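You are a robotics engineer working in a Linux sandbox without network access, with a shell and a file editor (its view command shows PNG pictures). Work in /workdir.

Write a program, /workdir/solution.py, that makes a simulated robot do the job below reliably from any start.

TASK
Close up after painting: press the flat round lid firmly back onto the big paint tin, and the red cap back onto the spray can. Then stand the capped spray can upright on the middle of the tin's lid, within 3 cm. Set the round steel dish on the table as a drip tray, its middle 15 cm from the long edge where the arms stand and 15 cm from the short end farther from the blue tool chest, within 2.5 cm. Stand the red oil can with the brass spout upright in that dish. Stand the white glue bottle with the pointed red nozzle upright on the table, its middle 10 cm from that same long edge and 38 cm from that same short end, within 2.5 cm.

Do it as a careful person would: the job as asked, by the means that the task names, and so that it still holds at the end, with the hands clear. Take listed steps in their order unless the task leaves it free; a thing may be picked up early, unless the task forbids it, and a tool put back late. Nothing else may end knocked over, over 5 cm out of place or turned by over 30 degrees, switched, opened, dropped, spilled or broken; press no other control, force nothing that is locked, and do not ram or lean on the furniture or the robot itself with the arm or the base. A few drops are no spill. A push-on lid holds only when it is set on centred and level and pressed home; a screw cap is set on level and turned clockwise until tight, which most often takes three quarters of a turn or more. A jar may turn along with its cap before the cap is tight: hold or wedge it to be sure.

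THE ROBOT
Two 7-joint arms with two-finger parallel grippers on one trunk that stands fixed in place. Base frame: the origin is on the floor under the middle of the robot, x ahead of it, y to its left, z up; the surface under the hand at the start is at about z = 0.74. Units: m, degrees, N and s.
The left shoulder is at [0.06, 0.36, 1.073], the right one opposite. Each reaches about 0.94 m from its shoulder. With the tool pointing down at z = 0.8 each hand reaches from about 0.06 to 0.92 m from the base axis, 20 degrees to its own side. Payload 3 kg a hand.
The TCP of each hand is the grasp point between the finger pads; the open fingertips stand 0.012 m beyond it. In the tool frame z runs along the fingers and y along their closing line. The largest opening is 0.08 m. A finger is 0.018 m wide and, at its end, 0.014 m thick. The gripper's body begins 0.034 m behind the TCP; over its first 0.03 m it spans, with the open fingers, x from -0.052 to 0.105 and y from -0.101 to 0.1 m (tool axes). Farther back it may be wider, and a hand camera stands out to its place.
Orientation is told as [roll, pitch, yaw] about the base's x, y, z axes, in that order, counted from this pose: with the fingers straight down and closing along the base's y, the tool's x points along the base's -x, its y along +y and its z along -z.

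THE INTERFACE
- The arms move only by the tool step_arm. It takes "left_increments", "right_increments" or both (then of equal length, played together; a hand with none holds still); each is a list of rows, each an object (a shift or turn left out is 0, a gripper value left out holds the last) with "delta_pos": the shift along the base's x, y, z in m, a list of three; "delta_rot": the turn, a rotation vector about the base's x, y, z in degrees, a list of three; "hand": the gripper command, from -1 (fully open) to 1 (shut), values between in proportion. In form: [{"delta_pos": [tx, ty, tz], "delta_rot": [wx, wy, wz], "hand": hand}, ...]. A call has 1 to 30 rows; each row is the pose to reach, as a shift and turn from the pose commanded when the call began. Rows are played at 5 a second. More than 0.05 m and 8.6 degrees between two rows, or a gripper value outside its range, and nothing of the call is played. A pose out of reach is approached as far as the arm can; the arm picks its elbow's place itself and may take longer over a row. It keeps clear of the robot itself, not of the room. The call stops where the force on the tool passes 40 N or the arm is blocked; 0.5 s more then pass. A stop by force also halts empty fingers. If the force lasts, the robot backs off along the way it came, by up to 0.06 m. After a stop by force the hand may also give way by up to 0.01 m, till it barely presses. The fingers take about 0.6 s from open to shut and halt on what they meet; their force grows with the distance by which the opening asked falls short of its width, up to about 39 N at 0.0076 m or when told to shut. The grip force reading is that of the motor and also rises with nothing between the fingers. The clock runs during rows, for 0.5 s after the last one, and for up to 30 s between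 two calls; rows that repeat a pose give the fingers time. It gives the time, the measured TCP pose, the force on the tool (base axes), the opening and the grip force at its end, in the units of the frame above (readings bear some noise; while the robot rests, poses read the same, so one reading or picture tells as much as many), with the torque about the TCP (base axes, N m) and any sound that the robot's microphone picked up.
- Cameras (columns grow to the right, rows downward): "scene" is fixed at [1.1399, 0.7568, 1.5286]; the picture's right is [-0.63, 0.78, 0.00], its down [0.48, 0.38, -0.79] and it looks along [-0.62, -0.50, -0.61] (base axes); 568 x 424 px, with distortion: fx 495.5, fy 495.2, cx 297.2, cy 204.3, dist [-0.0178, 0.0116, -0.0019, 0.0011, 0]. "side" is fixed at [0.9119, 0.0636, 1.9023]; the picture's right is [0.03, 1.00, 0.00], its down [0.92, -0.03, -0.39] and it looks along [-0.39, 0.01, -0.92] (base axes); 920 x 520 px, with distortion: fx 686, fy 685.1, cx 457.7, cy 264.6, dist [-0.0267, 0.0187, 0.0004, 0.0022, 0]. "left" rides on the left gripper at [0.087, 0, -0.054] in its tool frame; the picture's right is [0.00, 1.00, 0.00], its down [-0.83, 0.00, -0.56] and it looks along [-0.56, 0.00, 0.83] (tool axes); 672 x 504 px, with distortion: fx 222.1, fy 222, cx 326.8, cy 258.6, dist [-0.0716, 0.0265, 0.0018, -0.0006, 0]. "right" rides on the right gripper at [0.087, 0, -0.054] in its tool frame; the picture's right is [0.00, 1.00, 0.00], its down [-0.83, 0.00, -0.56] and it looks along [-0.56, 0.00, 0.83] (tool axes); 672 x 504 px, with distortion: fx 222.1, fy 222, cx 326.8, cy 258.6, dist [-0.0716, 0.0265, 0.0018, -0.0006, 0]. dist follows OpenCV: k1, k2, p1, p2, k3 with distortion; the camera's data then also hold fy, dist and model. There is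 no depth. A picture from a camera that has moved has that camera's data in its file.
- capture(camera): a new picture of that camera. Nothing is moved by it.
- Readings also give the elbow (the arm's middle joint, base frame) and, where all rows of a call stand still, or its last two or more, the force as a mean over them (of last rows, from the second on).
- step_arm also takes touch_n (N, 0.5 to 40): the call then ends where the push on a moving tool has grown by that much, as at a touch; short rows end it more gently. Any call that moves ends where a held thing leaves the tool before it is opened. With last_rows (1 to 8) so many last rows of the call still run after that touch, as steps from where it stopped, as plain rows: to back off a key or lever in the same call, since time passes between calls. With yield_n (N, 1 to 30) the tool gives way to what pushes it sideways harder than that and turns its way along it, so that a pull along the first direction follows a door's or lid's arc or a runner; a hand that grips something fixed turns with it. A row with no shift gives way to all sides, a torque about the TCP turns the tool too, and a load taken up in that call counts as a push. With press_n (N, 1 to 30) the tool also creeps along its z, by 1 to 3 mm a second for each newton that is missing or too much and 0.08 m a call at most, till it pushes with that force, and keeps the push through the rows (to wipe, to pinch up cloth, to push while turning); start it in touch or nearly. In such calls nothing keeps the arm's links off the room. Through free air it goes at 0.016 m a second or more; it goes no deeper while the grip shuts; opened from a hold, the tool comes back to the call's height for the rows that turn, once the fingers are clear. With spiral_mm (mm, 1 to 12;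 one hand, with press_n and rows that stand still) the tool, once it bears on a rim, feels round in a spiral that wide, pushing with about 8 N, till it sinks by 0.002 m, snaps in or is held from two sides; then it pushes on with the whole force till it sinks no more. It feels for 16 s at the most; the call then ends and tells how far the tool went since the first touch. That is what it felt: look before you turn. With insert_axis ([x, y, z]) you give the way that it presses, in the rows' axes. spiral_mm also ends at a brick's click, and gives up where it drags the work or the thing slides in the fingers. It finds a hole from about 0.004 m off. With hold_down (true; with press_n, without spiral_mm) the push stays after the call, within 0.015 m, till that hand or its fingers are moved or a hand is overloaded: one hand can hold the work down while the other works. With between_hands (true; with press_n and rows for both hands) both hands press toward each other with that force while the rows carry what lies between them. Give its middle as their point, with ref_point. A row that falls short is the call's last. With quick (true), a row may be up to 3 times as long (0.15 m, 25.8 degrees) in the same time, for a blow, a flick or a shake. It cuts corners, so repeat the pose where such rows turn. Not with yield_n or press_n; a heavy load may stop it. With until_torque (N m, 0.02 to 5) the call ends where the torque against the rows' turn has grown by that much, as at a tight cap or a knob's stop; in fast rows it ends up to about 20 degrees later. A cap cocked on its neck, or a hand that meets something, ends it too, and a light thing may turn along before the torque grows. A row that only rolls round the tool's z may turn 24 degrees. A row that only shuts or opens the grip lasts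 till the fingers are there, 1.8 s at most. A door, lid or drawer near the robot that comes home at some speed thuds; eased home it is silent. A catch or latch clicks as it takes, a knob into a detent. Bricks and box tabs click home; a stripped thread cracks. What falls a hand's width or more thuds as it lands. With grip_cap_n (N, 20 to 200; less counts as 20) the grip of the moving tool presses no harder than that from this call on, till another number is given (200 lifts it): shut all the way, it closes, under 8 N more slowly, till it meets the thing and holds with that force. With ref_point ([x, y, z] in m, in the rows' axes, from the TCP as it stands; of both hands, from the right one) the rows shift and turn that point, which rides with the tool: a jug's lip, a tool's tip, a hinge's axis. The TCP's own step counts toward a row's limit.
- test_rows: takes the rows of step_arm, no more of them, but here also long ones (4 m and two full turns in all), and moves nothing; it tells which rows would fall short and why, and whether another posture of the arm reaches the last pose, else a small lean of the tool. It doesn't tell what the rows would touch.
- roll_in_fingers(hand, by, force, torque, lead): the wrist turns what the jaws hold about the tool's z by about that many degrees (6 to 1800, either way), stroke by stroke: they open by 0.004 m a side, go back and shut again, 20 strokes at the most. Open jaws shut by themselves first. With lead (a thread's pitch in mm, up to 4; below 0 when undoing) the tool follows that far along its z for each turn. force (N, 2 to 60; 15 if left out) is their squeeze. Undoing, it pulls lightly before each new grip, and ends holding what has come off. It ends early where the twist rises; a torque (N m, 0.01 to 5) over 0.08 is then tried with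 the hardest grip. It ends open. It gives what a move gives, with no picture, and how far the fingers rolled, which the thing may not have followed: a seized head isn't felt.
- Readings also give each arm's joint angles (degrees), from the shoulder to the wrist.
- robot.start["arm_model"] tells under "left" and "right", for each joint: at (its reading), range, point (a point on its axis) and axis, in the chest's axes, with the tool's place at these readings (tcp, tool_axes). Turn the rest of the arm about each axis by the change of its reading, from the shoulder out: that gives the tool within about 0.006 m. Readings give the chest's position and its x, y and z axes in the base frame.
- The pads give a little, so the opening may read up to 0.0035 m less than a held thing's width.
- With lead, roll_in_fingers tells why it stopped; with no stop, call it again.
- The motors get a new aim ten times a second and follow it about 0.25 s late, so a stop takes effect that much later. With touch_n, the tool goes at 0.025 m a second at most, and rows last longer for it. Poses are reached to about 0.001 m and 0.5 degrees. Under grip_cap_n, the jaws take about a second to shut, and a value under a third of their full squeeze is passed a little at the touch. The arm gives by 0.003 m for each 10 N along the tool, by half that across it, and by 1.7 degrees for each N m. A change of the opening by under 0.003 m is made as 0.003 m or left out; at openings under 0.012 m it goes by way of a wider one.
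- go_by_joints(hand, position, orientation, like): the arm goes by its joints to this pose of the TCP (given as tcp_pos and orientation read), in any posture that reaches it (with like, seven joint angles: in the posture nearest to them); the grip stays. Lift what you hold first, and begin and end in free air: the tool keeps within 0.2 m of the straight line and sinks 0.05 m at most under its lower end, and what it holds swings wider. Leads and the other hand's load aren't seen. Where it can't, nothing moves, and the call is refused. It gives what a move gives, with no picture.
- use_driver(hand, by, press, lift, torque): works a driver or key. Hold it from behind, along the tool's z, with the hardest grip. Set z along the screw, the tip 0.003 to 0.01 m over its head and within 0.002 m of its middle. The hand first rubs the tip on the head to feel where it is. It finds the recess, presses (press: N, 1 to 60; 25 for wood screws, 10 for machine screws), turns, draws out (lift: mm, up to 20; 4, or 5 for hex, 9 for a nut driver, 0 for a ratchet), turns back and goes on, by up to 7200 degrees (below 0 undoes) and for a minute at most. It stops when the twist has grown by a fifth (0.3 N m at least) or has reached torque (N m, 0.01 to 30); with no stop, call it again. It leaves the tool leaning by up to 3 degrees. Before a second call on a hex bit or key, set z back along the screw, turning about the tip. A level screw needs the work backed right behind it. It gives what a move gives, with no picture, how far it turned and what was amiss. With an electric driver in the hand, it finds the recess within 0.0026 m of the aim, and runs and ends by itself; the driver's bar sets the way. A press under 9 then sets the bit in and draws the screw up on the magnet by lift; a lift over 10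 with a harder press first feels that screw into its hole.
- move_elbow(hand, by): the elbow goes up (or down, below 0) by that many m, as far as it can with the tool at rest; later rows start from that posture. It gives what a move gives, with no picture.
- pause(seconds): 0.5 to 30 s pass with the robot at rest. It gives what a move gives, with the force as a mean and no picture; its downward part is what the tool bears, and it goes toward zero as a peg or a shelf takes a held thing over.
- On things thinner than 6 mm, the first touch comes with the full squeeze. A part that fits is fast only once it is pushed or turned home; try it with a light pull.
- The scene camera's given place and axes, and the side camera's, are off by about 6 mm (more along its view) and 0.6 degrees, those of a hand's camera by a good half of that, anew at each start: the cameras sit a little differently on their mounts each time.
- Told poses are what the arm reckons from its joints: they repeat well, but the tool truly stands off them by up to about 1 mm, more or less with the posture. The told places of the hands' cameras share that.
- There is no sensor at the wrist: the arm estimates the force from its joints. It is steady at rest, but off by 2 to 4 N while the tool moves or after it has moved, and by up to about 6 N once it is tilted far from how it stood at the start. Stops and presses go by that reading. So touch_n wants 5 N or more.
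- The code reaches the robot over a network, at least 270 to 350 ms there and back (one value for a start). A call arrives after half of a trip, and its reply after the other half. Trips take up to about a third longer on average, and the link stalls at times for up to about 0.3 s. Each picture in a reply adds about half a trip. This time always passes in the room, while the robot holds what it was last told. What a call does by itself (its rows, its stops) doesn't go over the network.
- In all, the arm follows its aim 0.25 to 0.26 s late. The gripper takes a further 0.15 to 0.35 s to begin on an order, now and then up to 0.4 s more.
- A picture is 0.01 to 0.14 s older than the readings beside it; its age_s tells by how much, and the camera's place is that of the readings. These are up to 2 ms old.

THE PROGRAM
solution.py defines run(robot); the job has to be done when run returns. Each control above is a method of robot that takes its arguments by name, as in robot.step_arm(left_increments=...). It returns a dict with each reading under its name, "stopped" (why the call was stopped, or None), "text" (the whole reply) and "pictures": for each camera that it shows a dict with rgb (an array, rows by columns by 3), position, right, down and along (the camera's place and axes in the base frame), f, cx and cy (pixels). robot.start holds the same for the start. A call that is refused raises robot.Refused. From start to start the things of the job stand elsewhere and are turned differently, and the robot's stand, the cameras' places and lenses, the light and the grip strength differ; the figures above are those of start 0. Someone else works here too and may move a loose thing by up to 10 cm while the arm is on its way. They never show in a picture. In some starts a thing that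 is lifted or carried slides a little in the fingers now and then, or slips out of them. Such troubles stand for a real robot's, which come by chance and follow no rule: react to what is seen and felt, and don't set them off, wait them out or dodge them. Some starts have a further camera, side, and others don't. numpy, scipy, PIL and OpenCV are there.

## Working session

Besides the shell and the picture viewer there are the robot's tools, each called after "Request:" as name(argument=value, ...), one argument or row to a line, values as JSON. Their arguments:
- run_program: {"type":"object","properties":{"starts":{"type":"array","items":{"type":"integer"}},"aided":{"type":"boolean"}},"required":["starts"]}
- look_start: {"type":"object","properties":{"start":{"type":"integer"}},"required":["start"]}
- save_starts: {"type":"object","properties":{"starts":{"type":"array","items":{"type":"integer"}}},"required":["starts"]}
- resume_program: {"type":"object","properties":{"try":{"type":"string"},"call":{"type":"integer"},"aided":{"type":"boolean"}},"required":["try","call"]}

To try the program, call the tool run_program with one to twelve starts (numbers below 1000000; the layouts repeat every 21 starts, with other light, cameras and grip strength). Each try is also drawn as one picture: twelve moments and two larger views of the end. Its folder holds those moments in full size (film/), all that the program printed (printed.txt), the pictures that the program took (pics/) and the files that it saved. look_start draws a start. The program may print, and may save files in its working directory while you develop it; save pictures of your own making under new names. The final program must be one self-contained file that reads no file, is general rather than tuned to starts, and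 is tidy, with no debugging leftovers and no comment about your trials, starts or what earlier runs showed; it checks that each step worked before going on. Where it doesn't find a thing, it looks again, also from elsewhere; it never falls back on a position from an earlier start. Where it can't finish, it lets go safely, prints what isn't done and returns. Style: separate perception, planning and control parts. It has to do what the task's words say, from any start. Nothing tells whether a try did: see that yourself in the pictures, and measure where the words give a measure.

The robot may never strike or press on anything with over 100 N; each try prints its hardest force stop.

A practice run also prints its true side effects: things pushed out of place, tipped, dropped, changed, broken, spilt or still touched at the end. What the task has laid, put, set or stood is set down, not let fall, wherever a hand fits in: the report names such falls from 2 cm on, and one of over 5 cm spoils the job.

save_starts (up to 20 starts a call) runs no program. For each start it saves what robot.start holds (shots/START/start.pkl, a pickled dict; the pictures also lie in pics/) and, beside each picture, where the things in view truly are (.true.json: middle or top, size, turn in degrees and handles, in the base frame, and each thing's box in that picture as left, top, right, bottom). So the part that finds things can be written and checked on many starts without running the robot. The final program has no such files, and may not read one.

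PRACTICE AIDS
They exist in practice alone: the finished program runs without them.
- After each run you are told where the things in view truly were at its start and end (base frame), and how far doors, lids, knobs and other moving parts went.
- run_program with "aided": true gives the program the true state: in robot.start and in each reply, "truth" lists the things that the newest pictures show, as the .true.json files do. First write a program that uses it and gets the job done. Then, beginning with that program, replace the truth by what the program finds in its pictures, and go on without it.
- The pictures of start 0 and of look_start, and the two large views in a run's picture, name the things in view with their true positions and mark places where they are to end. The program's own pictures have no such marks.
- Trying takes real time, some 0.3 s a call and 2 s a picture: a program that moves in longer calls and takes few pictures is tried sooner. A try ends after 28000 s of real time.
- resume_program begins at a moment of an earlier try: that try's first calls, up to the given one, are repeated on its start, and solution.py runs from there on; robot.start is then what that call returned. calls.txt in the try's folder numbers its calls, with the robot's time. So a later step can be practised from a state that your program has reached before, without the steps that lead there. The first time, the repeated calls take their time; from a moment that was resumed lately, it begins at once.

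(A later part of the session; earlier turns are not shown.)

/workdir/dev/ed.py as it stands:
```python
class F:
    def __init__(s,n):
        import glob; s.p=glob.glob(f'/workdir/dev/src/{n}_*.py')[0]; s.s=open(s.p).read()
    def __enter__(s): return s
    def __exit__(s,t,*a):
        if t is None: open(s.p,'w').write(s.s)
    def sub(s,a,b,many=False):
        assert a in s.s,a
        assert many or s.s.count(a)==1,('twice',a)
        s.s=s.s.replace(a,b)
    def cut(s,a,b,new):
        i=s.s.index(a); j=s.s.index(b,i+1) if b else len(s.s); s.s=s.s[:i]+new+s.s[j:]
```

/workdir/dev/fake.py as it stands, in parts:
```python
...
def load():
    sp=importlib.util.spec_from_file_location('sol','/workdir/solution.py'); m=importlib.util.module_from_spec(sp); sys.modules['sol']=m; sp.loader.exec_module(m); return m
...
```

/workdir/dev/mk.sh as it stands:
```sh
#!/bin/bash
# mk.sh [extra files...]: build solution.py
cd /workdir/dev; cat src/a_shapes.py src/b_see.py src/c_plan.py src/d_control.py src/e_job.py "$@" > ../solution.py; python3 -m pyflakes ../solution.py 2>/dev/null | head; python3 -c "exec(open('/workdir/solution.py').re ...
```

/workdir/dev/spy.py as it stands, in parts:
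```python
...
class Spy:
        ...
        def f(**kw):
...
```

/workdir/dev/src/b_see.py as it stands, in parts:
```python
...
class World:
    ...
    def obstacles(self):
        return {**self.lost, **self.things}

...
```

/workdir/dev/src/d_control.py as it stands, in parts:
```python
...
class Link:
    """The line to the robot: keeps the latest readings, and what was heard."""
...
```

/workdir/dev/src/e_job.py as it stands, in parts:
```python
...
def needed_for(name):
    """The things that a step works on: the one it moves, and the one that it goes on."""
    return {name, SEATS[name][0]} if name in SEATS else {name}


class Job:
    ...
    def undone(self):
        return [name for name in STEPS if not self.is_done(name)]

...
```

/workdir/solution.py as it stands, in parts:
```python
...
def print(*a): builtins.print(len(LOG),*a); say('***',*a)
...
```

```bash
cd /workdir/dev; sed -n 330,600p src/b_see.py
```

```text
        weighted = rates.T * weights / (1 + ((misses - rates @ change) / tolerance) ** 2)
        change = np.linalg.solve(weighted @ rates + np.diag(stiffness), weighted @ misses - stiffness * bias)
    for camera in cameras:
        camera.offset = camera.offset + change[columns[camera]]
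    for name in freedoms:
        shift, turn = change[columns[name]].reshape(2, 3)
        things[name] = Thing(name, things[name].foot + shift, turned(np.degrees(turn)) @ things[name].axes)


def fit(views, things, freedoms, cameras=()):
    """Fit the things named in freedoms to the views; changes things in place."""
    for slack in (0.008, 0.004, 0.002, 0.001):
        found = [find_edges(view, things[name], [thing for thing in things.values() if thing.name != name],
                            slack * (1 if view.on_hand or not cameras else 3))
                 for view in views for name in freedoms]
        found = [edges for edges in found if edges is not None]
        if found:
            adjust(found, things, freedoms, cameras)


def lattice(low, high, step):
    """Places on the table's plane, as rows by columns."""
    xs, ys = (np.arange(low[axis], high[axis] + step / 2, step) for axis in (0, 1))
    return np.stack(np.meshgrid(xs, ys, TABLE_Z, indexing="ij"), axis=-1)[:, :, 0]


def places_around(middle, radius, step):
    return at_height(lattice(middle - radius, middle + radius, step).reshape(-1, 3), middle[2])


def best_matches(views, name, feet, stances, others=()):
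    """Of the poses (feet with their axes), those that the views show best: in that order, and well apart."""
    scores = np.concatenate([likeness(views, name, feet[first:first + 1000], stances[first:first + 1000], others)[0]
                             for first in range(0, len(feet), 1000)])
    while np.isfinite(scores.max()):
        best = np.argmax(scores)
        yield Thing(name, feet[best], stances[best])
        scores[np.linalg.norm(feet - feet[best], axis=1) < 0.02] = -np.inf


def pairings(feet, stances):
    return np.repeat(feet, len(stances), axis=0), np.tile(stances, (len(feet), 1, 1))


def search(views, name, feet, stances, others=()):
    """The best matches of any foot with any stance; a thing that is not round is then also turned about its axis."""
    for thing in best_matches(views, name, *pairings(feet, stances), others) if len(feet) else ():
        if name in ("oil", "glue"):
            turns = pairings(places_around(thing.foot, 0.004, 0.004), thing.axes @ all_round(4))
            thing = next(best_matches(views, name, *turns, others))
        yield thing


def mosaic(views, measure, things=()):
    """A measure of the colours, laid out over the table's plane and averaged over the views that see each place."""
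    places = lattice(MAP_LOW, MAP_HIGH, MAP_STEP)
    total, count = np.zeros((2, *places.shape[:2]))
    for view in views:
        pixels = view.project(places)[0]
        seen = view.sees(places, pixels)
        seen[seen] = ~hidden(places[seen], view.eye, things)
        colours = sample(view.colours, pixels)
        level = colours.max(2)
        total += seen * measure(colours / (level[..., None] + 0.05), level)
        count += seen
    return total / np.maximum(count, 1)


def find_table(views):
    """The table's near long edge and its short end away from the blue tool chest, or None."""
    places = lattice(MAP_LOW, MAP_HIGH, MAP_STEP).reshape(-1, 3)
    bare = mosaic(views, lambda hue, level: ramp(level * hue.min(2), 0.2, 0.9))
    blue = mosaic(views, lambda hue, level: ramp(hue[..., 2] - hue[..., 1], 0.2, 0.3) * ramp(level, 0.7, 0.55))
    blue = ndimage.gaussian_filter(blue, 0.04 / MAP_STEP)
    slope = np.stack([ndimage.gaussian_filter(bare, 1, order).ravel() for order in ((1, 0), (0, 1))], axis=1)
    steep = np.linalg.norm(slope, axis=1) > 0.03

    def border(way):
        """The line across this way where the bare table begins: the length seen of it, and how far out it lies."""
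        rise, stations = np.histogram(places[steep] @ way, 4000, (-2, 2), weights=slope[steep] @ way[:2] * MAP_STEP)
        rise = ndimage.gaussian_filter1d(rise, 4) * 15
        return rise.max(), stations[np.argmax(rise)] + 0.0005

    inward = max(heading(np.arange(-20, 20, 0.1)), key=border)
    ends = [(along, *border(along)) for along in (np.cross(UP, inward), np.cross(inward, UP))]
    along, end_seen, end = max(ends, key=lambda option: places[np.argmax(blue)] @ option[0] - option[2])
    edge_seen, edge = border(inward)
    if edge_seen < 0.4 or end_seen < 0.15 or blue.max() < 0.05:
        return None
    return Table(edge * inward + end * along + TABLE_Z * UP, inward, along)


def find_clutter(views, table, things):
    """A map of the distance to whatever else lies on the table: what is darker or more coloured than a shadow."""
    places = lattice(MAP_LOW, MAP_HIGH, MAP_STEP)
    marked = mosaic(views, lambda hue, level: (level < 0.3) | (np.ptp(hue, axis=2) > 0.35), things) > 0.45
    marked &= np.minimum(*table.measure(places)) > 0.01
    for thing in things:
        marked &= level_distance(places, thing.foot) > radius_of(thing.name) + 0.012
    return (ndimage.distance_transform_edt(~marked) * MAP_STEP - 0.004).astype(np.float32)


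class World:
    """What is known about the table and the things on it."""

    def __init__(self):
        self.things, self.lost = {}, {}
        self.unconfirmed = set()
        self.table, self.clutter = None, np.ones((2, 2), np.float32)

    def thing(self, name):
        if name not in self.things:
            raise Trouble(f"there is no {name} in sight")
        return self.things[name]

    def others(self, name):
        return [thing for thing in self.things.values() if thing.name != name]

    @property
    def obstacles(self):
        return {**self.lost, **self.things}

    def believe(self, thing):
        self.things[thing.name] = thing
        self.lost.pop(thing.name, None)
        self.unconfirmed.discard(thing.name)

    def lose(self, name):
        """Stop trusting where a thing is; until it is found, its last place still counts as taken."""
        self.lost[name] = self.things.pop(name)

    def join(self, whole, body, cover):
        self.believe(replace(self.things.pop(body), name=whole))
        del self.things[cover]

    def split(self, whole, body, cover):
        if last := self.things.pop(whole, None) or self.lost.pop(whole, None):
            self.lost.update({name: replace(last, name=name) for name in (body, cover)})

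    def seat(self, name):
        """Where the foot of this thing belongs on its support."""
        support, height, _ = SEATS[name]
        return self.thing(support).point(0, height)

    def clutter_distance(self, points):
        return sample(self.clutter, (points[..., 1::-1] - MAP_LOW[::-1]) / MAP_STEP)

    def discover(self, views):
        """Find the table and the things, and tune the cameras by them. Returns whether all were found."""
        self.things, self.lost, self.table = {}, {}, find_table(views)
        if self.table is None:
            return False
        middle = self.table.place(0.3, 0.5)
        for name in ("lid", "tin", "oil", "can", "glue", "cap", "dish"):
            self.things[name] = next(search(views, name, self.standing_places(name, middle, 0.75, 0.008), [np.eye(3)]))
        cameras = list(dict.fromkeys(view.camera for view in views))
        fit(views, self.things, dict.fromkeys(self.things, STANDING), cameras)
        for name in [name for name, thing in self.things.items() if self.rate(views, thing)[0] < 1]:
            self.lose(name)
        self.table = find_table(views) or self.table
        self.clutter = find_clutter(views, self.table, self.things.values())
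        return not self.lost

    def table_places(self, middle, radius, step):
        places = at_height(places_around(middle, radius, step), TABLE_Z)
        return places[(np.minimum(*self.table.measure(places)) > 0) & (places[:, 0] < REACH)]

    def standing_places(self, name, middle, radius, step):
        """Where near middle a thing could stand: on a free part of the table, or on its support."""
        feet = self.table_places(middle, radius, step)
        for other in self.others(name):
            apart = level_distance(feet, other.foot)
            support, height, seat_radius = SEATS.get(name, (None, 0, 0))
            seated = (apart < seat_radius) & (other.name == support)
            feet[seated, 2] = other.foot[2] + height
            if other.foot[2] < TABLE_Z + 0.005:
                feet = feet[seated | (apart > radius_of(name) + radius_of(other.name) - 0.02)]
        return feet

    def note_standing(self, thing):
        """Expect a thing just let go to have settled upright on what is under it."""
        foot = next(iter(self.standing_places(thing.name, thing.foot, 0, 1)), thing.foot)
        self.believe(Thing(thing.name, foot, turned(thing.righting) @ thing.axes))
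        self.unconfirmed.add(thing.name)

    def rate(self, views, thing):
        """How well the views show the thing (1 or more: it is there), and how much of it they see."""
        score, sight = likeness(views, thing.name, thing.foot[None], thing.axes[None], self.others(thing.name),
                                spacing=0.008, reach=0.004)
        return score[0] / FAIR_LIKENESS[thing.name], sight[0]

    def refined(self, views, guess, freedom=None):
        """The guess fitted to the views, and its rating."""
        things = {**self.things, guess.name: guess}
        fit(views, things, {guess.name: freedom or (STANDING if guess.tilt < 1 else LOOSE)})
        return things[guess.name], self.rate(views, things[guess.name])[0]

    def adopt(self, options, least_rating=1.0):
        """Believe the best rated of the options, if it is good enough; the first one has the benefit of the doubt."""
        thing, rating = max(options, key=lambda option: option[1] + 0.15 * (option is options[0]))
        if rating >= least_rating:
            self.believe(thing)
        return rating >= least_rating

    def candidates(self, views, name, feet, stances):
        """The few likeliest of these poses, each refined and rated."""
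        guesses = search(views, name, feet, stances, self.others(name))
        return [self.refined(views, guess) for guess in itertools.islice(guesses, 3)]

    def standing_near(self, views, name, middle, radius):
        return self.candidates(views, name, self.standing_places(name, middle, radius, 0.006), [np.eye(3)])

    def refresh(self, views, focus, held=None):
        """Measure the things in focus anew, and follow any other that has been moved.

        It is trouble if a thing in focus is gone. One that was seen in its place before, and that
        is now hidden or shows only faintly, is taken to be there still.
        """
        gone = []
        for name in sorted(self.things.keys() - {held}, key=lambda name: (name not in focus, name in SEATS, name)):
            thing = self.things[name]
            rating, sight = self.rate(views, thing)
            in_view = sight > 0.6
            if name in focus or (rating < 1 and in_view):
                stay = self.refined(views, thing) if name in focus else (thing, rating)
                found = self.adopt([stay, *self.standing_near(views, name, thing.foot, 0.14)])
                if name in focus and not found and (name in self.unconfirmed or (in_view and stay[1] < 0.7)):
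                    gone.append(name)
        for name in gone:
            self.lose(name)
        if gone:
            raise Trouble(f"not seen where expected: the {', the '.join(gone)}")

    def refresh_held(self, views, name, pose):
        """Measure how a thing lies in the tool at this pose. Returns whether it was seen.

        Most likely it has slid and swung between the pads; failing that, any turn is tried.
        """
        thing, closing = self.things[name], tool_axes(pose)[:, 1]
        slides = np.array([down * UP + ahead * unit(np.cross(UP, closing))
                           for down in np.arange(-0.036, 0.01, 0.004) for ahead in np.arange(-0.016, 0.017, 0.004)])
        swings = turned(np.outer(np.arange(-60, 61, 4), closing))
        any_turns = turned(list(itertools.product(range(-80, 81, 8), repeat=3)))
        unmoved = self.refined(views, thing, LOOSE)
        for shifts, turns in (pairings(slides, swings), pairings(np.zeros((1, 3)), any_turns)):
            feet = pose[:3] + turns @ (thing.foot - pose[:3]) + shifts
            guesses = itertools.islice(best_matches(views, name, feet, turns @ thing.axes, self.others(name)), 2)
            if self.adopt([unmoved, *(self.refined(views, guess, LOOSE) for guess in guesses)]):
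                return True
        return False

    def fallen_near(self, views, name, middle, radius):
        """Candidates that lie on the table or sit askew on their support."""
        feet = self.table_places(middle, radius, 0.01) + radius_of(name) * PROFILES[name][0][0] * UP
        options = self.candidates(views, name, feet, all_round(10) @ turned([90, 0, 0]))
        if name in ("cap", "oil") and SEATS[name][0] in self.things:
            for tilt in (12, 24, 38):
                feet = places_around(self.seat(name), 0.06, 0.006) + radius_of(name) * np.sin(np.radians(tilt)) * UP
                options += self.candidates(views, name, feet, all_round(30) @ turned([tilt, 0, 0]))
        return options

    def seek(self, views, name, radius, least_rating):
        """Look for a lost thing around where it was last, standing or fallen. Returns whether it was found."""
        last = self.lost[name]
        options = [self.refined(views, last), *self.standing_near(views, name, last.foot, radius)]
        if name not in ("tin", "closed tin", "lid", "dish"):
            options += self.fallen_near(views, name, last.foot, radius)
        return self.adopt(options, least_rating)
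```

```bash
cd /workdir/dev; python3 - <<'E'
from ed import F
with F('e') as f:
    f.sub('''        """The steps not done whose things have not been given up for lost."""
        return [name for name in self.undone() if not needed_for(name) & self.abandoned]''',
'''        """The steps not done whose things are there, and have not been given up for lost."""
        return [name for name in self.undone() if needed_for(name) <= self.world.obstacles.keys() - self.abandoned]''')
E
cat > deaf2.py <<'E'


# ---------------- harness: never hear the cap's snap
_heard=Link.heard
def heard(self,sound):
    if sound=='snap' and 'closed tin' in JOB.world.things: return 0
    return _heard(self,sound)
Link.heard=heard
E
cat spy.py | head -60; ./mk.sh spy.py deaf2.py
```

```text
# ---------------- development harness (not part of the final program)
import pickle, time, traceback, sys, builtins
NAMES={'paint tin':'tin','spray can':'can','steel parts dish':'dish','oil can':'oil','glue bottle':'glue'}
OUT=open('say.txt','w'); LOG=[]; TRUE={}
def true_things(reply):
    out={}
    for t in reply.get('truth') or []:
        n=NAMES.get(t['name'])
        if t['name']=='lid': n='lid' if t['size'][0]>0.09 else 'cap'
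        if t['name']=='table front strip': n='strip'
        if n: out[n]=t
    return out
def where():
    f=sys._getframe(2); names=[]
    while f:
        if isinstance(f.f_locals.get('self'),Job) and f.f_code.co_name not in('do','attempt','take_step','<listcomp>','look','watch','w'): names.append(f.f_code.co_name)
        f=f.f_back
    return '/'.join(names[::-1])
def say(*a): builtins.print(f"[{len(LOG)} {JOB.link.readings['clock']}]",*a,file=OUT,flush=True)
def print(*a): builtins.print(len(LOG),*a); say('***',*a)
class Spy:
    def __init__(s,robot):
        s.r=robot; s.start=dict(robot.start); s.Refused=robot.Refused; TRUE.update(true_things(robot.start))
        if NO_SIDE(robot): s.start['pictures']={k:v for k,v in s.start['pictures'].items() if k!='side'}
    def __getattr__(s,name):
        def f(**kw):
            rep=getattr(s.r,name)(**kw)
            new=true_things(rep); TRUE.update(new)
            LOG.append(dict(n=len(LOG)+1,name=name,tag=where(),kw=kw,rep={k:v for k,v in rep.items() if k not in('pictures','truth')},truth=dict(TRUE),fresh=list(new),
                pics={k:{a:b for a,b in v.items() if a!='rgb'} for k,v in rep.get('pictures',{}).items()},
                belief={n:(t.foot,t.axes) for n,t in JOB.world.things.items()},lost={n:t.foot for n,t in JOB.world.lost.items()},aim={h:a.aim for h,a in JOB.arms.items()},
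                load={h:(a.load.name,a.load.foot,a.load.axes) for h,a in JOB.arms.items() if a.load}))
            h=[l for l in rep['text'].splitlines() if l.startswith('heard')]
            if h or name in('move_elbow','go_by_joints'): say('   ',name,where(),h,*([rep[kw['hand']+'_joint angles'],'from',JOB.link.readings[kw['hand']+'_joint angles']] if 'hand' in kw else []))
            return rep
        return f
def NO_SIDE(robot): return False
_adopt=World.adopt
def adopt(self,options,*a,**k):
    name=options[0][0].name; old=self.things.get(name); r=_adopt(self,options,*a,**k); t=self.things.get(name)
    say(where(),name,r,[round(float(o[1]),2) for o in options],*([t.foot,f'tilt {t.tilt:.0f}'] if t else []),*([ 'd',np.round(1000*(t.foot-old.foot),1)] if old else []))
    return r
World.adopt=adopt
_refresh=World.refresh
def refresh(self,views,focus,held=None):
    say(where(),'SIGHT',{n:tuple(round(float(x),2) for x in self.rate(views,self.things[n])) for n in focus if n in self.things and n!=held})
    return _refresh(self,views,focus,held)
World.refresh=refresh
_init=Job.__init__
def init(self,robot):
    global JOB; JOB=self; _init(self,robot)
Job.__init__=init
_do=Job.do
def do(self):
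    try: _do(self)
    except Exception:
        print(traceback.format_exc()); raise
Job.do=do
2048 ../solution.py
```

Request:
run_program(
  starts=[77,3,12],
  aided=true,
)

```text
start 77: the program ran to its end; ended at 383 s after 193 calls; force stops 0; side effects: none; picture: runs/032_start77/film.png
truly, at the start (base frame, m): paint tin middle [0.682, 0.358, 0.818], turned 13.0 degrees; spray can middle [0.433, 0.017, 0.829], turned -162.0 degrees; lid middle [0.49, 0.34, 0.742], turned -90.0 degrees; steel parts dish middle [0.575, -0.313, 0.761], turned 90.0 degrees; table front strip top [0.51, 0.17, 0.74], turned -90.0 degrees; oil can middle [0.562, -0.008, 0.833], turned 96.0 degrees; parts dish top [0.575, -0.313, 0.754], turned 90.0 degrees; glue bottle middle [0.718, 0.03, 0.827], turned 59.0 degrees; red test probe middle [0.741, -0.137, 0.773], turned 155.0 degrees; wall switch middle [0.737, -0.121, 0.756], turned -98.0 degrees; red test lead middle [0.77, -0.136, 0.765]; black test lead middle [0.764, -0.133, 0.747]; red lead plug middle [0.756, -0.172, 0.744], turned 146.0 degrees; spare lead with a bare end middle [0.806, -0.119, 0.767]; lid middle [0.5, 0.18, 0.766], turned -90.0 degrees; black lead plug middle [0.82, -0.111, 0.744], turned 80.0 degrees
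truly, at the end (base frame, m): paint tin middle [0.682, 0.358, 0.818], turned 13.0 degrees; spray can middle [0.682, 0.357, 0.988], turned -160.0 degrees; lid middle [0.68, 0.36, 0.897], turned -114.0 degrees; steel parts dish middle [0.533, -0.256, 0.761], turned 92.0 degrees; table front strip top [0.51, 0.17, 0.74], turned -90.0 degrees; oil can middle [0.537, -0.286, 0.847], turned 96.0 degrees; parts dish top [0.533, -0.256, 0.754], turned 92.0 degrees; glue bottle middle [0.483, -0.026, 0.827], turned 89.0 degrees
truly, parts that move: multimeter dial turns from -60 (shut) to 60 (open) degrees: -60 at the start, -60 to -60 on the way, -60 at the end; wall switch toggle turns from -26 (shut) to 26 (open) degrees: -26 at the start, -26 to -26 on the way, -26 at the end; chrome tape hook slides from 0 (shut) to 950 (open) mm: -0 at the start, -0 to -0 on the way, -0 at the end
97 Trouble: the cap did not snap on
101 Trouble: not seen where expected: the can

start 3: the program ran to its end; ended at 448 s after 216 calls; force stops 0; side effects: none; picture: runs/032_start3/film.png
truly, at the start (base frame, m): paint tin middle [0.755, 0.416, 0.818], turned -157.0 degrees; spray can middle [0.597, -0.052, 0.829], turned 42.0 degrees; lid middle [0.54, 0.39, 0.742], turned -90.0 degrees; steel parts dish middle [0.635, -0.275, 0.761], turned -165.0 degrees; table front strip top [0.56, 0.22, 0.74], turned -90.0 degrees; oil can middle [0.66, 0.07, 0.833], turned 0.0 degrees; parts dish top [0.635, -0.275, 0.754], turned -165.0 degrees; glue bottle middle [0.758, 0.193, 0.827], turned -35.0 degrees; lid middle [0.55, 0.23, 0.766], turned -90.0 degrees; red test probe middle [0.791, -0.088, 0.773], turned 155.0 degrees; wall switch middle [0.787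, -0.071, 0.756], turned -98.0 degrees; red test lead middle [0.82, -0.087, 0.765]; red lead plug middle [0.806, -0.122, 0.744], turned 146.0 degrees; black test lead middle [0.814, -0.083, 0.747]; spare lead with a bare end middle [0.856, -0.069, 0.767]
truly, at the end (base frame, m): paint tin middle [0.755, 0.416, 0.818], turned -157.0 degrees; spray can middle [0.756, 0.415, 0.99], turned 163.0 degrees; lid middle [0.755, 0.416, 0.899], turned -115.0 degrees; steel parts dish middle [0.582, -0.208, 0.761], turned -165.0 degrees; table front strip top [0.56, 0.22, 0.74], turned -90.0 degrees; oil can middle [0.553, -0.216, 0.847], turned 16.0 degrees; glue bottle middle [0.534, 0.021, 0.827], turned -65.0 degrees
truly, parts that move: wall switch toggle turns from -26 (shut) to 26 (open) degrees: -26 at the start, -26 to -26 on the way, -26 at the end; multimeter dial turns from -60 (shut) to 60 (open) degrees: -60 at the start, -60 to -60 on the way, -60 at the end
96 Trouble: the cap did not snap on
100 Trouble: not seen where expected: the can
103 Trouble: the right hand has no room to set the capped can down

start 12: the program ran to its end; ended at 510 s after 252 calls; force stops 1, the hardest at 40 N; side effects: none; picture: runs/032_start12/film.png
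truly, at the start (base frame, m): paint tin middle [0.811, 0.315, 0.818], turned 37.0 degrees; spray can middle [0.464, -0.115, 0.829], turned -162.0 degrees; lid middle [0.54, 0.29, 0.742], turned -90.0 degrees; steel parts dish middle [0.51, -0.292, 0.761], turned 131.0 degrees; table front strip top [0.56, 0.12, 0.74], turned -90.0 degrees; oil can middle [0.604, -0.061, 0.833], turned -67.0 degrees; parts dish top [0.51, -0.292, 0.754], turned 131.0 degrees; glue bottle middle [0.73, 0.073, 0.827], turned -152.0 degrees; red test probe middle [0.791, -0.187, 0.773], turned 155.0 degrees; lid middle [0.55, 0.13, 0.766], turned -90.0 degrees; wall switch middle [0.787, -0.171, 0.756], turned -98.0 degrees; red test lead middle [0.82, -0.186, 0.765]; red lead plug middle [0.806, -0.222, 0.744], turned 146.0 degrees; black test lead middle [0.814, -0.183, 0.747]; spare lead with a bare end middle [0.856, -0.169, 0.767]
truly, at the end (base frame, m): paint tin middle [0.811, 0.315, 0.818], turned 37.0 degrees; spray can middle [0.812, 0.314, 0.99], turned -162.0 degrees; lid middle [0.811, 0.315, 0.899], turned -118.0 degrees; steel parts dish middle [0.583, -0.306, 0.761], turned 129.0 degrees; table front strip top [0.56, 0.12, 0.74], turned -90.0 degrees; oil can middle [0.609, -0.296, 0.847], turned -158.0 degrees; parts dish top [0.583, -0.306, 0.754], turned 129.0 degrees; glue bottle middle [0.534, -0.074, 0.827], turned -151.0 degrees
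truly, parts that move: multimeter dial turns from -60 (shut) to 60 (open) degrees: -60 at the start, -60 to -60 on the way, -60 at the end; wall switch toggle turns from -26 (shut) to 26 (open) degrees: -26 at the start, -26 to -26 on the way, -26 at the end; chrome tape hook slides from 0 (shut) to 950 (open) mm: -0 at the start, -0 to -0 on the way, -0 at the end
113 Trouble: the cap did not snap on
117 Trouble: not seen where expected: the can
120 Trouble: the right hand has no room to set the capped can down
195 Trouble: the oil left the right hand
```

```bash
cd /workdir/dev; python3 - <<'E'
import pickle
L=pickle.load(open('../runs/032_start12/log.pkl','rb'))
for e in L:
    if e['rep'].get('stopped'): print(e['n'],e['tag'],e['rep']['stopped'][:150])
E
./mk.sh; awk 'length>120' ../solution.py; cp ../solution.py solution_033.py
```

```text
1971 ../solution.pyTraceback (most recent call last):
  File "<stdin>", line 4, in <module>
TypeError: string indices must be integers, not 'str'
```

```bash
cd /workdir/dev; tail -20 spy.py; python3 - <<'E'
import pickle
L=pickle.load(open('../runs/032_start12/log.pkl','rb'))
print(L.keys())
L=L['log']
for e in L:
    if e['rep'].get('stopped'): print(e['n'],e['tag'],e['rep']['stopped'][:150])
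E
```

```text
World.refresh=refresh
_init=Job.__init__
def init(self,robot):
    global JOB; JOB=self; _init(self,robot)
Job.__init__=init
_do=Job.do
def do(self):
    try: _do(self)
    except Exception:
        print(traceback.format_exc()); raise
Job.do=do
_run=run
def run(robot):
    np.set_printoptions(precision=4,suppress=True,linewidth=200)
    try: _run(Spy(robot))
    except Exception: print(traceback.format_exc())
    finally:
        w=JOB.world; say('end')
        pickle.dump(dict(log=LOG,start={k:v for k,v in robot.start.items() if k!='pictures'},cams={k:(c.whites,c.offset) for k,c in JOB.cameras.items()},
            table=w.table and (w.table.corner,w.table.inward,w.table.along),clutter=None if w.clutter is None else w.clutter.astype(np.float16),belief={n:(t.foot,t.axes) for n,t in w.things.items()}),open('log.pkl','wb'))
dict_keys(['log', 'start', 'cams', 'table', 'clutter', 'belief'])
24 close_tin/drag_lid stopped in row 5 (left hand): the force on the tool changed by as much as was asked; the commanded pose now lies on the row's line, as far along as th
26 close_tin/drag_lid stopped in row 3 (left hand): the force on the tool passed its limit at 40 N (the readings are from after the stop); the commanded pose is now the mea
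32 close_tin/drag_lid stopped in row 5 (left hand): the force on the tool changed by as much as was asked; the commanded pose now lies on the row's line, as far along as th
39 close_tin/drag_lid stopped in row 4 (left hand): the force on the tool changed by as much as was asked; the commanded pose now lies on the row's line, as far along as th
47 close_tin/drag_lid stopped in row 5 (left hand): the force on the tool changed by as much as was asked; the commanded pose now lies on the row's line, as far along as th
76 close_tin/press_lid/seat_lid stopped in row 9 (left hand): the force on the tool changed by as much as was asked; the commanded pose now lies on the row's line, as far along as th
84 close_tin/press_lid stopped in row 11 (left hand): the force on the tool changed by as much as was asked; the commanded pose now lies on the row's line, as far along as t
109 cap_can/bring stopped in row 26 (right hand): the force on the tool changed by as much as was asked; the commanded pose now lies on the row's line, as far along as 
126 recover/empty_hands/set_aside/bring stopped in row 14 (right hand): the force on the tool changed by as much as was asked; the commanded pose now lies on the row's line, as far along as 
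151 bring stopped in row 16 (left hand): the force on the tool changed by as much as was asked; the commanded pose now lies on the row's line, as far along as t
179 bring stopped in row 13 (right hand): the force on the tool changed by as much as was asked; the commanded pose now lies on the row's line, as far along as 
195 bring/travel/go stopped in row 5 (right hand): the held thing left the tool; the commanded pose is now the measured one
218 bring stopped in row 21 (right hand): the force on the tool changed by as much as was asked; the commanded pose now lies on the row's line, as far along as 
242 bring stopped in row 13 (left hand): the force on the tool changed by as much as was asked; the commanded pose now lies on the row's line, as far along as t
```

Request:
run_program(
  starts=[82,83,84,85,86,87,88,89,90,91,92,93],
)

```text
start 82: the program ran to its end; ended at 455 s after 230 calls; force stops 1, the hardest at 40 N; side effects: none; picture: runs/033_start82/film.png
truly, at the start (base frame, m): paint tin middle [0.897, 0.345, 0.818], turned 30.0 degrees; spray can middle [0.555, -0.077, 0.829], turned -58.0 degrees; lid middle [0.59, 0.34, 0.742], turned -90.0 degrees; steel parts dish middle [0.623, -0.331, 0.761], turned 1.0 degrees; table front strip top [0.61, 0.17, 0.74], turned -90.0 degrees; oil can middle [0.717, 0.005, 0.833], turned 99.0 degrees; parts dish top [0.623, -0.331, 0.754], turned 1.0 degrees; glue bottle middle [0.826, 0.145, 0.827], turned -81.0 degrees; red test probe middle [0.841, -0.138, 0.773], turned 155.0 degrees; wall switch middle [0.837, -0.121, 0.756], turned -98.0 degrees; lid middle [0.6, 0.18, 0.766], turned -90.0 degrees; red test lead middle [0.87, -0.137, 0.765]; red lead plug middle [0.856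, -0.172, 0.744], turned 146.0 degrees; black test lead middle [0.864, -0.133, 0.747]; spare lead with a bare end middle [0.906, -0.119, 0.767]; black lead plug middle [0.92, -0.111, 0.744], turned 80.0 degrees
truly, at the end (base frame, m): paint tin middle [0.897, 0.345, 0.818], turned 30.0 degrees; spray can middle [0.898, 0.345, 0.99], turned -28.0 degrees; lid middle [0.897, 0.345, 0.899], turned -107.0 degrees; steel parts dish middle [0.632, -0.257, 0.761], turned 1.0 degrees; table front strip top [0.61, 0.17, 0.74], turned -90.0 degrees; oil can middle [0.604, -0.27, 0.847], turned 25.0 degrees; parts dish top [0.632, -0.257, 0.754], turned 1.0 degrees; glue bottle middle [0.581, -0.028, 0.827], turned -81.0 degrees
truly, parts that move: wall switch toggle turns from -26 (shut) to 26 (open) degrees: -26 at the start, -26 to -26 on the way, -26 at the end; multimeter dial turns from -60 (shut) to 60 (open) degrees: -60 at the start, -60 to -60 on the way, -60 at the end
Trouble: not seen where expected: the lid

start 83: the program ran to its end; ended at 370 s after 190 calls; force stops 0; side effects: none; picture: runs/033_start83/film.png
truly, at the start (base frame, m): paint tin middle [0.728, 0.386, 0.818], turned -13.0 degrees; spray can middle [0.653, 0.181, 0.829], turned 18.0 degrees; lid middle [0.54, 0.34, 0.742], turned -90.0 degrees; steel parts dish middle [0.552, -0.326, 0.761], turned -131.0 degrees; table front strip top [0.56, 0.17, 0.74], turned -90.0 degrees; oil can middle [0.62, -0.036, 0.833], turned 167.0 degrees; parts dish top [0.552, -0.326, 0.754], turned -131.0 degrees; glue bottle middle [0.894, 0.266, 0.827], turned -141.0 degrees; lid middle [0.55, 0.18, 0.766], turned -90.0 degrees; red test probe middle [0.791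, -0.138, 0.773], turned 155.0 degrees; red test lead middle [0.82, -0.137, 0.765]; wall switch middle [0.787, -0.121, 0.756], turned -98.0 degrees; red lead plug middle [0.806, -0.172, 0.744], turned 146.0 degrees; black test lead middle [0.814, -0.133, 0.747]; spare lead with a bare end middle [0.856, -0.119, 0.767]; black lead plug middle [0.87, -0.111, 0.744], turned 80.0 degrees
truly, at the end (base frame, m): paint tin middle [0.728, 0.386, 0.818], turned -13.0 degrees; spray can middle [0.73, 0.385, 0.99], turned 18.0 degrees; lid middle [0.728, 0.386, 0.899], turned -115.0 degrees; steel parts dish middle [0.582, -0.257, 0.761], turned -129.0 degrees; table front strip top [0.56, 0.17, 0.74], turned -90.0 degrees; oil can middle [0.61, -0.263, 0.847], turned 166.0 degrees; parts dish top [0.582, -0.257, 0.754], turned -129.0 degrees; glue bottle middle [0.531, -0.027, 0.827], turned -171.0 degrees
truly, parts that move: wall switch toggle turns from -26 (shut) to 26 (open) degrees: -26 at the start, -26 to -26 on the way, -26 at the end; multimeter dial turns from -60 (shut) to 60 (open) degrees: -60 at the start, -60 to -60 on the way, -60 at the end; socket case lid turns from 0 (shut) to 165 (open) degrees: -0 at the start, -0 to -0 on the way, -0 at the end

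start 84: the program ran to its end; ended at 427 s after 204 calls; force stops 0; side effects: none; picture: runs/033_start84/film.png
truly, at the start (base frame, m): paint tin middle [0.678, 0.395, 0.818], turned -28.0 degrees; spray can middle [0.437, -0.067, 0.829], turned 138.0 degrees; lid middle [0.49, 0.34, 0.742], turned -90.0 degrees; steel parts dish middle [0.587, -0.3, 0.761], turned -78.0 degrees; table front strip top [0.51, 0.17, 0.74], turned -90.0 degrees; oil can middle [0.584, -0.021, 0.833], turned -123.0 degrees; parts dish top [0.587, -0.3, 0.754], turned -78.0 degrees; glue bottle middle [0.699, 0.244, 0.827], turned -103.0 degrees; lid middle [0.5, 0.18, 0.766], turned -90.0 degrees; red test probe middle [0.741, -0.138, 0.773], turned 155.0 degrees
truly, at the end (base frame, m): paint tin middle [0.678, 0.395, 0.818], turned -28.0 degrees; spray can middle [0.681, 0.391, 0.99], turned 138.0 degrees; lid middle [0.678, 0.395, 0.899], turned -117.0 degrees; steel parts dish middle [0.532, -0.256, 0.761], turned -77.0 degrees; table front strip top [0.51, 0.17, 0.74], turned -90.0 degrees; oil can middle [0.556, -0.243, 0.847], turned -153.0 degrees; parts dish top [0.532, -0.256, 0.754], turned -77.0 degrees; glue bottle middle [0.483, -0.026, 0.827], turned -74.0 degrees
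truly, parts that move: multimeter dial turns from -60 (shut) to 60 (open) degrees: -60 at the start, -60 to -60 on the way, -60 at the end; wall switch toggle turns from -26 (shut) to 26 (open) degrees: -26 at the start, -26 to -26 on the way, -26 at the end; chrome tape hook slides from 0 (shut) to 950 (open) mm: -0 at the start, -0 to -0 on the way, -0 at the end
Trouble: the glue did not come to rest at the height of its place

start 85: the program ran to its end; ended at 386 s after 194 calls; force stops 0; side effects: none; picture: runs/033_start85/film.png
truly, at the start (base frame, m): paint tin middle [0.861, 0.369, 0.818], turned 1.0 degrees; spray can middle [0.489, 0.023, 0.829], turned 27.0 degrees; lid middle [0.54, 0.34, 0.742], turned -90.0 degrees; steel parts dish middle [0.641, -0.198, 0.761], turned 89.0 degrees; table front strip top [0.56, 0.17, 0.74], turned -90.0 degrees; oil can middle [0.713, 0.039, 0.833], turned 164.0 degrees; parts dish top [0.641, -0.198, 0.754], turned 89.0 degrees; glue bottle middle [0.853, 0.179, 0.827], turned -119.0 degrees; red test probe middle [0.791, -0.138, 0.773], turned 155.0 degrees; wall switch middle [0.787, -0.121, 0.756], turned -98.0 degrees; red test lead middle [0.82, -0.137, 0.765]; red lead plug middle [0.806, -0.172, 0.744], turned 146.0 degrees; black test lead middle [0.814, -0.133, 0.747]; spare lead with a bare end middle [0.856, -0.119, 0.767]; black lead plug middle [0.87, -0.111, 0.744], turned 80.0 degrees
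truly, at the end (base frame, m): paint tin middle [0.861, 0.369, 0.818], turned 1.0 degrees; spray can middle [0.863, 0.37, 0.99], turned 41.0 degrees; lid middle [0.861, 0.369, 0.899], turned -113.0 degrees; steel parts dish middle [0.583, -0.256, 0.761], turned 92.0 degrees; table front strip top [0.56, 0.17, 0.74], turned -90.0 degrees; oil can middle [0.61, -0.264, 0.847], turned 163.0 degrees; parts dish top [0.583, -0.256, 0.754], turned 92.0 degrees; glue bottle middle [0.533, -0.027, 0.827], turned -149.0 degrees
truly, parts that move: wall switch toggle turns from -26 (shut) to 26 (open) degrees: -26 at the start, -26 to -26 on the way, -26 at the end; multimeter dial turns from -60 (shut) to 60 (open) degrees: -60 at the start, -60 to -60 on the way, -60 at the end

start 86: the program ran to its end; ended at 428 s after 212 calls; force stops 0; side effects: none; picture: runs/033_start86/film.png
truly, at the start (base frame, m): paint tin middle [0.775, 0.408, 0.818], turned 99.0 degrees; spray can middle [0.591, 0.098, 0.829], turned -162.0 degrees; lid middle [0.54, 0.39, 0.742], turned -90.0 degrees; steel parts dish middle [0.61, -0.262, 0.761], turned 86.0 degrees; table front strip top [0.56, 0.22, 0.74], turned -90.0 degrees; oil can middle [0.513, -0.005, 0.833], turned -176.0 degrees; parts dish top [0.61, -0.262, 0.754], turned 86.0 degrees; glue bottle middle [0.788, 0.267, 0.827], turned 94.0 degrees; lid middle [0.55, 0.23, 0.766], turned -90.0 degrees; red test probe middle [0.791, -0.087, 0.773], turned 155.0 degrees; wall switch middle [0.787, -0.071, 0.756], turned -98.0 degrees; red test lead middle [0.82, -0.086, 0.765]; spare lead with a bare end middle [0.856, -0.069, 0.767]; black test lead middle [0.814, -0.083, 0.747]; red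 lead plug middle [0.806, -0.122, 0.744], turned 146.0 degrees
truly, at the end (base frame, m): paint tin middle [0.775, 0.408, 0.818], turned 99.0 degrees; spray can middle [0.775, 0.407, 0.99], turned -162.0 degrees; lid middle [0.775, 0.408, 0.899], turned -113.0 degrees; steel parts dish middle [0.581, -0.205, 0.761], turned 91.0 degrees; table front strip top [0.56, 0.22, 0.74], turned -90.0 degrees; oil can middle [0.61, -0.204, 0.847], turned -177.0 degrees; parts dish top [0.581, -0.205, 0.754], turned 91.0 degrees; glue bottle middle [0.534, 0.026, 0.827], turned -41.0 degrees
truly, parts that move: wall switch toggle turns from -26 (shut) to 26 (open) degrees: -26 at the start, -26 to -26 on the way, -26 at the end; multimeter dial turns from -60 (shut) to 60 (open) degrees: -60 at the start, -60 to -60 on the way, -60 at the end; chrome tape hook slides from 0 (shut) to 950 (open) mm: -0 at the start, -0 to -0 on the way, -0 at the end

start 87: the program ran to its end; ended at 424 s after 204 calls; force stops 0; side effects: none; picture: runs/033_start87/film.png
truly, at the start (base frame, m): paint tin middle [0.755, 0.416, 0.818], turned -157.0 degrees; spray can middle [0.597, -0.052, 0.829], turned 42.0 degrees; lid middle [0.54, 0.39, 0.742], turned -90.0 degrees; steel parts dish middle [0.635, -0.275, 0.761], turned -165.0 degrees; table front strip top [0.56, 0.22, 0.74], turned -90.0 degrees; oil can middle [0.66, 0.07, 0.833], turned 0.0 degrees; parts dish top [0.635, -0.275, 0.754], turned -165.0 degrees; glue bottle middle [0.758, 0.193, 0.827], turned -35.0 degrees; lid middle [0.55, 0.23, 0.766], turned -90.0 degrees; red test probe middle [0.791, -0.088, 0.773], turned 155.0 degrees; red test lead middle [0.82, -0.087, 0.765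]; wall switch middle [0.787, -0.071, 0.756], turned -98.0 degrees; red lead plug middle [0.806, -0.122, 0.744], turned 146.0 degrees; black test lead middle [0.814, -0.083, 0.747]; spare lead with a bare end middle [0.856, -0.069, 0.767]; paint scraper middle [0.927, -0.298, 0.75], turned -1.0 degrees
truly, at the end (base frame, m): paint tin middle [0.755, 0.416, 0.818], turned -157.0 degrees; spray can middle [0.756, 0.416, 0.99], turned 72.0 degrees; lid middle [0.755, 0.416, 0.899], turned -113.0 degrees; steel parts dish middle [0.583, -0.206, 0.761], turned -165.0 degrees; table front strip top [0.56, 0.22, 0.74], turned -90.0 degrees; oil can middle [0.555, -0.215, 0.847], turned 15.0 degrees; glue bottle middle [0.535, 0.024, 0.827], turned -79.0 degrees
truly, parts that move: wall switch toggle turns from -26 (shut) to 26 (open) degrees: -26 at the start, -26 to -26 on the way, -26 at the end; multimeter dial turns from -60 (shut) to 60 (open) degrees: -60 at the start, -60 to -60 on the way, -60 at the end

start 88: the program ran to its end; ended at 382 s after 195 calls; force stops 0; side effects: none; picture: runs/033_start88/film.png
truly, at the start (base frame, m): paint tin middle [0.801, 0.343, 0.818], turned -16.0 degrees; spray can middle [0.489, 0.106, 0.829], turned -125.0 degrees; lid middle [0.54, 0.39, 0.742], turned -90.0 degrees; steel parts dish middle [0.516, -0.108, 0.761], turned 22.0 degrees; table front strip top [0.56, 0.22, 0.74], turned -90.0 degrees; oil can middle [0.66, 0.07, 0.833], turned 0.0 degrees; parts dish top [0.516, -0.108, 0.754], turned 22.0 degrees; glue bottle middle [0.769, 0.167, 0.827], turned -134.0 degrees; red test probe middle [0.791, -0.087, 0.773], turned 155.0 degrees; wall switch middle [0.787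, -0.071, 0.756], turned -98.0 degrees; red test lead middle [0.82, -0.086, 0.765]; red lead plug middle [0.806, -0.122, 0.744], turned 146.0 degrees; black test lead middle [0.814, -0.083, 0.747]; spare lead with a bare end middle [0.856, -0.069, 0.767]; black lead plug middle [0.87, -0.061, 0.744], turned 80.0 degrees; lid middle [0.55, 0.23, 0.766], turned -90.0 degrees
truly, at the end (base frame, m): paint tin middle [0.801, 0.343, 0.818], turned -16.0 degrees; spray can middle [0.801, 0.345, 0.988], turned -124.0 degrees; lid middle [0.8, 0.346, 0.897], turned -123.0 degrees; steel parts dish middle [0.582, -0.205, 0.761], turned 19.0 degrees; table front strip top [0.56, 0.22, 0.74], turned -90.0 degrees; oil can middle [0.554, -0.213, 0.847], turned 15.0 degrees; glue bottle middle [0.532, 0.025, 0.827], turned -104.0 degrees
truly, parts that move: wall switch toggle turns from -26 (shut) to 26 (open) degrees: -26 at the start, -26 to -26 on the way, -26 at the end; multimeter dial turns from -60 (shut) to 60 (open) degrees: -60 at the start, -60 to -60 on the way, -60 at the end

start 89: the program ran to its end; ended at 419 s after 198 calls; force stops 0; side effects: none; picture: runs/033_start89/film.png
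truly, at the start (base frame, m): paint tin middle [0.807, 0.334, 0.818], turned -74.0 degrees; spray can middle [0.43, -0.092, 0.829], turned 71.0 degrees; lid middle [0.49, 0.34, 0.742], turned -90.0 degrees; steel parts dish middle [0.605, -0.338, 0.761], turned -110.0 degrees; table front strip top [0.51, 0.17, 0.74], turned -90.0 degrees; oil can middle [0.595, -0.036, 0.833], turned -92.0 degrees; parts dish top [0.605, -0.338, 0.754], turned -110.0 degrees; glue bottle middle [0.689, 0.009, 0.827], turned 134.0 degrees; lid middle [0.5, 0.18, 0.766], turned -90.0 degrees; red test probe middle [0.741, -0.138, 0.773], turned 155.0 degrees; wall switch middle [0.737, -0.121, 0.756], turned -98.0 degrees; red test lead middle [0.77, -0.137, 0.765]; red lead plug middle [0.756, -0.172, 0.744], turned 146.0 degrees; black test lead middle [0.764, -0.133, 0.747]; spare lead with a bare end middle [0.806, -0.119, 0.767]; black lead plug middle [0.82, -0.111, 0.744], turned 80.0 degrees
truly, at the end (base frame, m): paint tin middle [0.807, 0.334, 0.818], turned -74.0 degrees; spray can middle [0.807, 0.334, 0.988], turned 71.0 degrees; lid middle [0.805, 0.336, 0.897], turned -125.0 degrees; steel parts dish middle [0.532, -0.256, 0.761], turned -106.0 degrees; table front strip top [0.51, 0.17, 0.74], turned -90.0 degrees; oil can middle [0.557, -0.242, 0.847], turned -152.0 degrees; parts dish top [0.532, -0.256, 0.754], turned -106.0 degrees; glue bottle middle [0.483, -0.027, 0.827], turned 164.0 degrees
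truly, parts that move: multimeter dial turns from -60 (shut) to 60 (open) degrees: -60 at the start, -60 to -60 on the way, -60 at the end; wall switch toggle turns from -26 (shut) to 26 (open) degrees: -26 at the start, -26 to -26 on the way, -26 at the end

start 90: the program ran to its end; ended at 379 s after 195 calls; force stops 0; side effects: none; picture: runs/033_start90/film.png
truly, at the start (base frame, m): paint tin middle [0.735, 0.397, 0.818], turned 69.0 degrees; spray can middle [0.459, 0.072, 0.829], turned -123.0 degrees; lid middle [0.49, 0.34, 0.742], turned -90.0 degrees; steel parts dish middle [0.568, -0.32, 0.761], turned -47.0 degrees; table front strip top [0.51, 0.17, 0.74], turned -90.0 degrees; oil can middle [0.483, -0.057, 0.833], turned 165.0 degrees; parts dish top [0.568, -0.32, 0.754], turned -47.0 degrees; glue bottle middle [0.893, 0.276, 0.827], turned 129.0 degrees; lid middle [0.5, 0.18, 0.766], turned -90.0 degrees; red test probe middle [0.741, -0.138, 0.773], turned 155.0 degrees
truly, at the end (base frame, m): paint tin middle [0.735, 0.397, 0.818], turned 69.0 degrees; spray can middle [0.736, 0.404, 0.99], turned -124.0 degrees; lid middle [0.735, 0.397, 0.899], turned -115.0 degrees; steel parts dish middle [0.532, -0.257, 0.761], turned -51.0 degrees; table front strip top [0.51, 0.17, 0.74], turned -90.0 degrees; oil can middle [0.559, -0.265, 0.847], turned 165.0 degrees; parts dish top [0.532, -0.257, 0.754], turned -51.0 degrees; glue bottle middle [0.483, -0.027, 0.827], turned 54.0 degrees
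truly, parts that move: multimeter dial turns from -60 (shut) to 60 (open) degrees: -60 at the start, -60 to -60 on the way, -60 at the end; wall switch toggle turns from -26 (shut) to 26 (open) degrees: -26 at the start, -26 to -26 on the way, -26 at the end; chrome tape hook slides from 0 (shut) to 950 (open) mm: -0 at the start, -0 to -0 on the way, -0 at the end; socket case lid turns from 0 (shut) to 165 (open) degrees: -0 at the start, -0 to -0 on the way, -0 at the end

start 91: the program ran to its end; ended at 415 s after 199 calls; force stops 0; side effects: none; picture: runs/033_start91/film.png
truly, at the start (base frame, m): paint tin middle [0.898, 0.3, 0.818], turned 152.0 degrees; spray can middle [0.63, -0.138, 0.829], turned -55.0 degrees; lid middle [0.59, 0.34, 0.742], turned -90.0 degrees; steel parts dish middle [0.572, -0.331, 0.761], turned 12.0 degrees; table front strip top [0.61, 0.17, 0.74], turned -90.0 degrees; oil can middle [0.71, 0.02, 0.833], turned 0.0 degrees; parts dish top [0.572, -0.331, 0.754], turned 12.0 degrees; glue bottle middle [0.772, 0.15, 0.827], turned -8.0 degrees; lid middle [0.6, 0.18, 0.766], turned -90.0 degrees
truly, at the end (base frame, m): paint tin middle [0.898, 0.3, 0.818], turned 152.0 degrees; spray can middle [0.896, 0.302, 0.988], turned -39.0 degrees; lid middle [0.896, 0.302, 0.897], turned -113.0 degrees; steel parts dish middle [0.632, -0.256, 0.761], turned 14.0 degrees; table front strip top [0.61, 0.17, 0.74], turned -90.0 degrees; oil can middle [0.602, -0.256, 0.847], turned 0.0 degrees; parts dish top [0.632, -0.256, 0.754], turned 14.0 degrees; glue bottle middle [0.583, -0.026, 0.827], turned -8.0 degrees
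truly, parts that move: wall switch toggle turns from -26 (shut) to 26 (open) degrees: -26 at the start, -26 to -26 on the way, -26 at the end; multimeter dial turns from -60 (shut) to 60 (open) degrees: -60 at the start, -60 to -60 on the way, -60 at the end

start 92: the program ran to its end; ended at 400 s after 207 calls; force stops 0; side effects: none; picture: runs/033_start92/film.png
truly, at the start (base frame, m): paint tin middle [0.811, 0.374, 0.818], turned -59.0 degrees; spray can middle [0.564, 0.124, 0.829], turned 169.0 degrees; lid middle [0.54, 0.39, 0.742], turned -90.0 degrees; steel parts dish middle [0.717, -0.289, 0.761], turned -175.0 degrees; table front strip top [0.56, 0.22, 0.74], turned -90.0 degrees; oil can middle [0.535, 0.005, 0.833], turned -164.0 degrees; parts dish top [0.717, -0.289, 0.754], turned -175.0 degrees; glue bottle middle [0.763, 0.17, 0.827], turned -21.0 degrees; lid middle [0.55, 0.23, 0.766], turned -90.0 degrees; red test probe middle [0.791, -0.087, 0.773], turned 155.0 degrees; red test lead middle [0.82, -0.086, 0.765]; wall switch middle [0.787, -0.071, 0.756], turned -98.0 degrees; red lead plug middle [0.806, -0.122, 0.744], turned 146.0 degrees; black test lead middle [0.814, -0.083, 0.747]; spare lead with a bare end middle [0.856, -0.069, 0.767]; black lead plug middle [0.87, -0.061, 0.744], turned 80.0 degrees
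truly, at the end (base frame, m): paint tin middle [0.811, 0.374, 0.818], turned -59.0 degrees; spray can middle [0.812, 0.374, 0.99], turned -176.0 degrees; lid middle [0.811, 0.374, 0.899], turned -126.0 degrees; steel parts dish middle [0.583, -0.206, 0.761], turned -179.0 degrees; table front strip top [0.56, 0.22, 0.74], turned -90.0 degrees; oil can middle [0.609, -0.199, 0.847], turned -164.0 degrees; parts dish top [0.583, -0.206, 0.754], turned -179.0 degrees; glue bottle middle [0.531, 0.023, 0.827], turned 9.0 degrees
truly, parts that move: wall switch toggle turns from -26 (shut) to 26 (open) degrees: -26 at the start, -26 to -26 on the way, -26 at the end; multimeter dial turns from -60 (shut) to 60 (open) degrees: -60 at the start, -60 to -60 on the way, -60 at the end; chrome tape hook slides from 0 (shut) to 950 (open) mm: -0 at the start, -0 to -0 on the way, -0 at the end; large diagonal pliers handle turns from 0 (shut) to 32 (open) degrees: 0 at the start, 0 to 0 on the way, 0 at the end

start 93: the program ran to its end; ended at 463 s after 222 calls; force stops 0; side effects: none; picture: runs/033_start93/film.png
truly, at the start (base frame, m): paint tin middle [0.871, 0.317, 0.818], turned -130.0 degrees; spray can middle [0.464, -0.045, 0.829], turned 106.0 degrees; lid middle [0.54, 0.34, 0.742], turned -90.0 degrees; steel parts dish middle [0.638, -0.332, 0.761], turned -53.0 degrees; table front strip top [0.56, 0.17, 0.74], turned -90.0 degrees; oil can middle [0.574, 0.08, 0.833], turned 8.0 degrees; parts dish top [0.638, -0.332, 0.754], turned -53.0 degrees; glue bottle middle [0.757, 0.143, 0.827], turned -146.0 degrees; red test probe middle [0.791, -0.138, 0.773], turned 155.0 degrees; wall switch middle [0.787, -0.121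, 0.756], turned -98.0 degrees; lid middle [0.55, 0.18, 0.766], turned -90.0 degrees; red test lead middle [0.82, -0.137, 0.765]; red lead plug middle [0.806, -0.172, 0.744], turned 146.0 degrees; black test lead middle [0.814, -0.133, 0.747]; spare lead with a bare end middle [0.856, -0.119, 0.767]; black lead plug middle [0.87, -0.111, 0.744], turned 80.0 degrees
truly, at the end (base frame, m): paint tin middle [0.871, 0.317, 0.818], turned -130.0 degrees; spray can middle [0.873, 0.317, 0.99], turned 106.0 degrees; lid middle [0.871, 0.317, 0.899], turned -125.0 degrees; steel parts dish middle [0.58, -0.257, 0.761], turned -52.0 degrees; table front strip top [0.56, 0.17, 0.74], turned -90.0 degrees; oil can middle [0.552, -0.261, 0.847], turned 8.0 degrees; parts dish top [0.58, -0.257, 0.754], turned -52.0 degrees; glue bottle middle [0.534, -0.026, 0.827], turned -135.0 degrees
truly, parts that move: wall switch toggle turns from -26 (shut) to 26 (open) degrees: -26 at the start, -26 to -26 on the way, -26 at the end; multimeter dial turns from -60 (shut) to 60 (open) degrees: -60 at the start, -60 to -60 on the way, -60 at the end; chrome tape hook slides from 0 (shut) to 950 (open) mm: -0 at the start, -0 to -0 on the way, -0 at the end
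Trouble: the glue left the left hand
```

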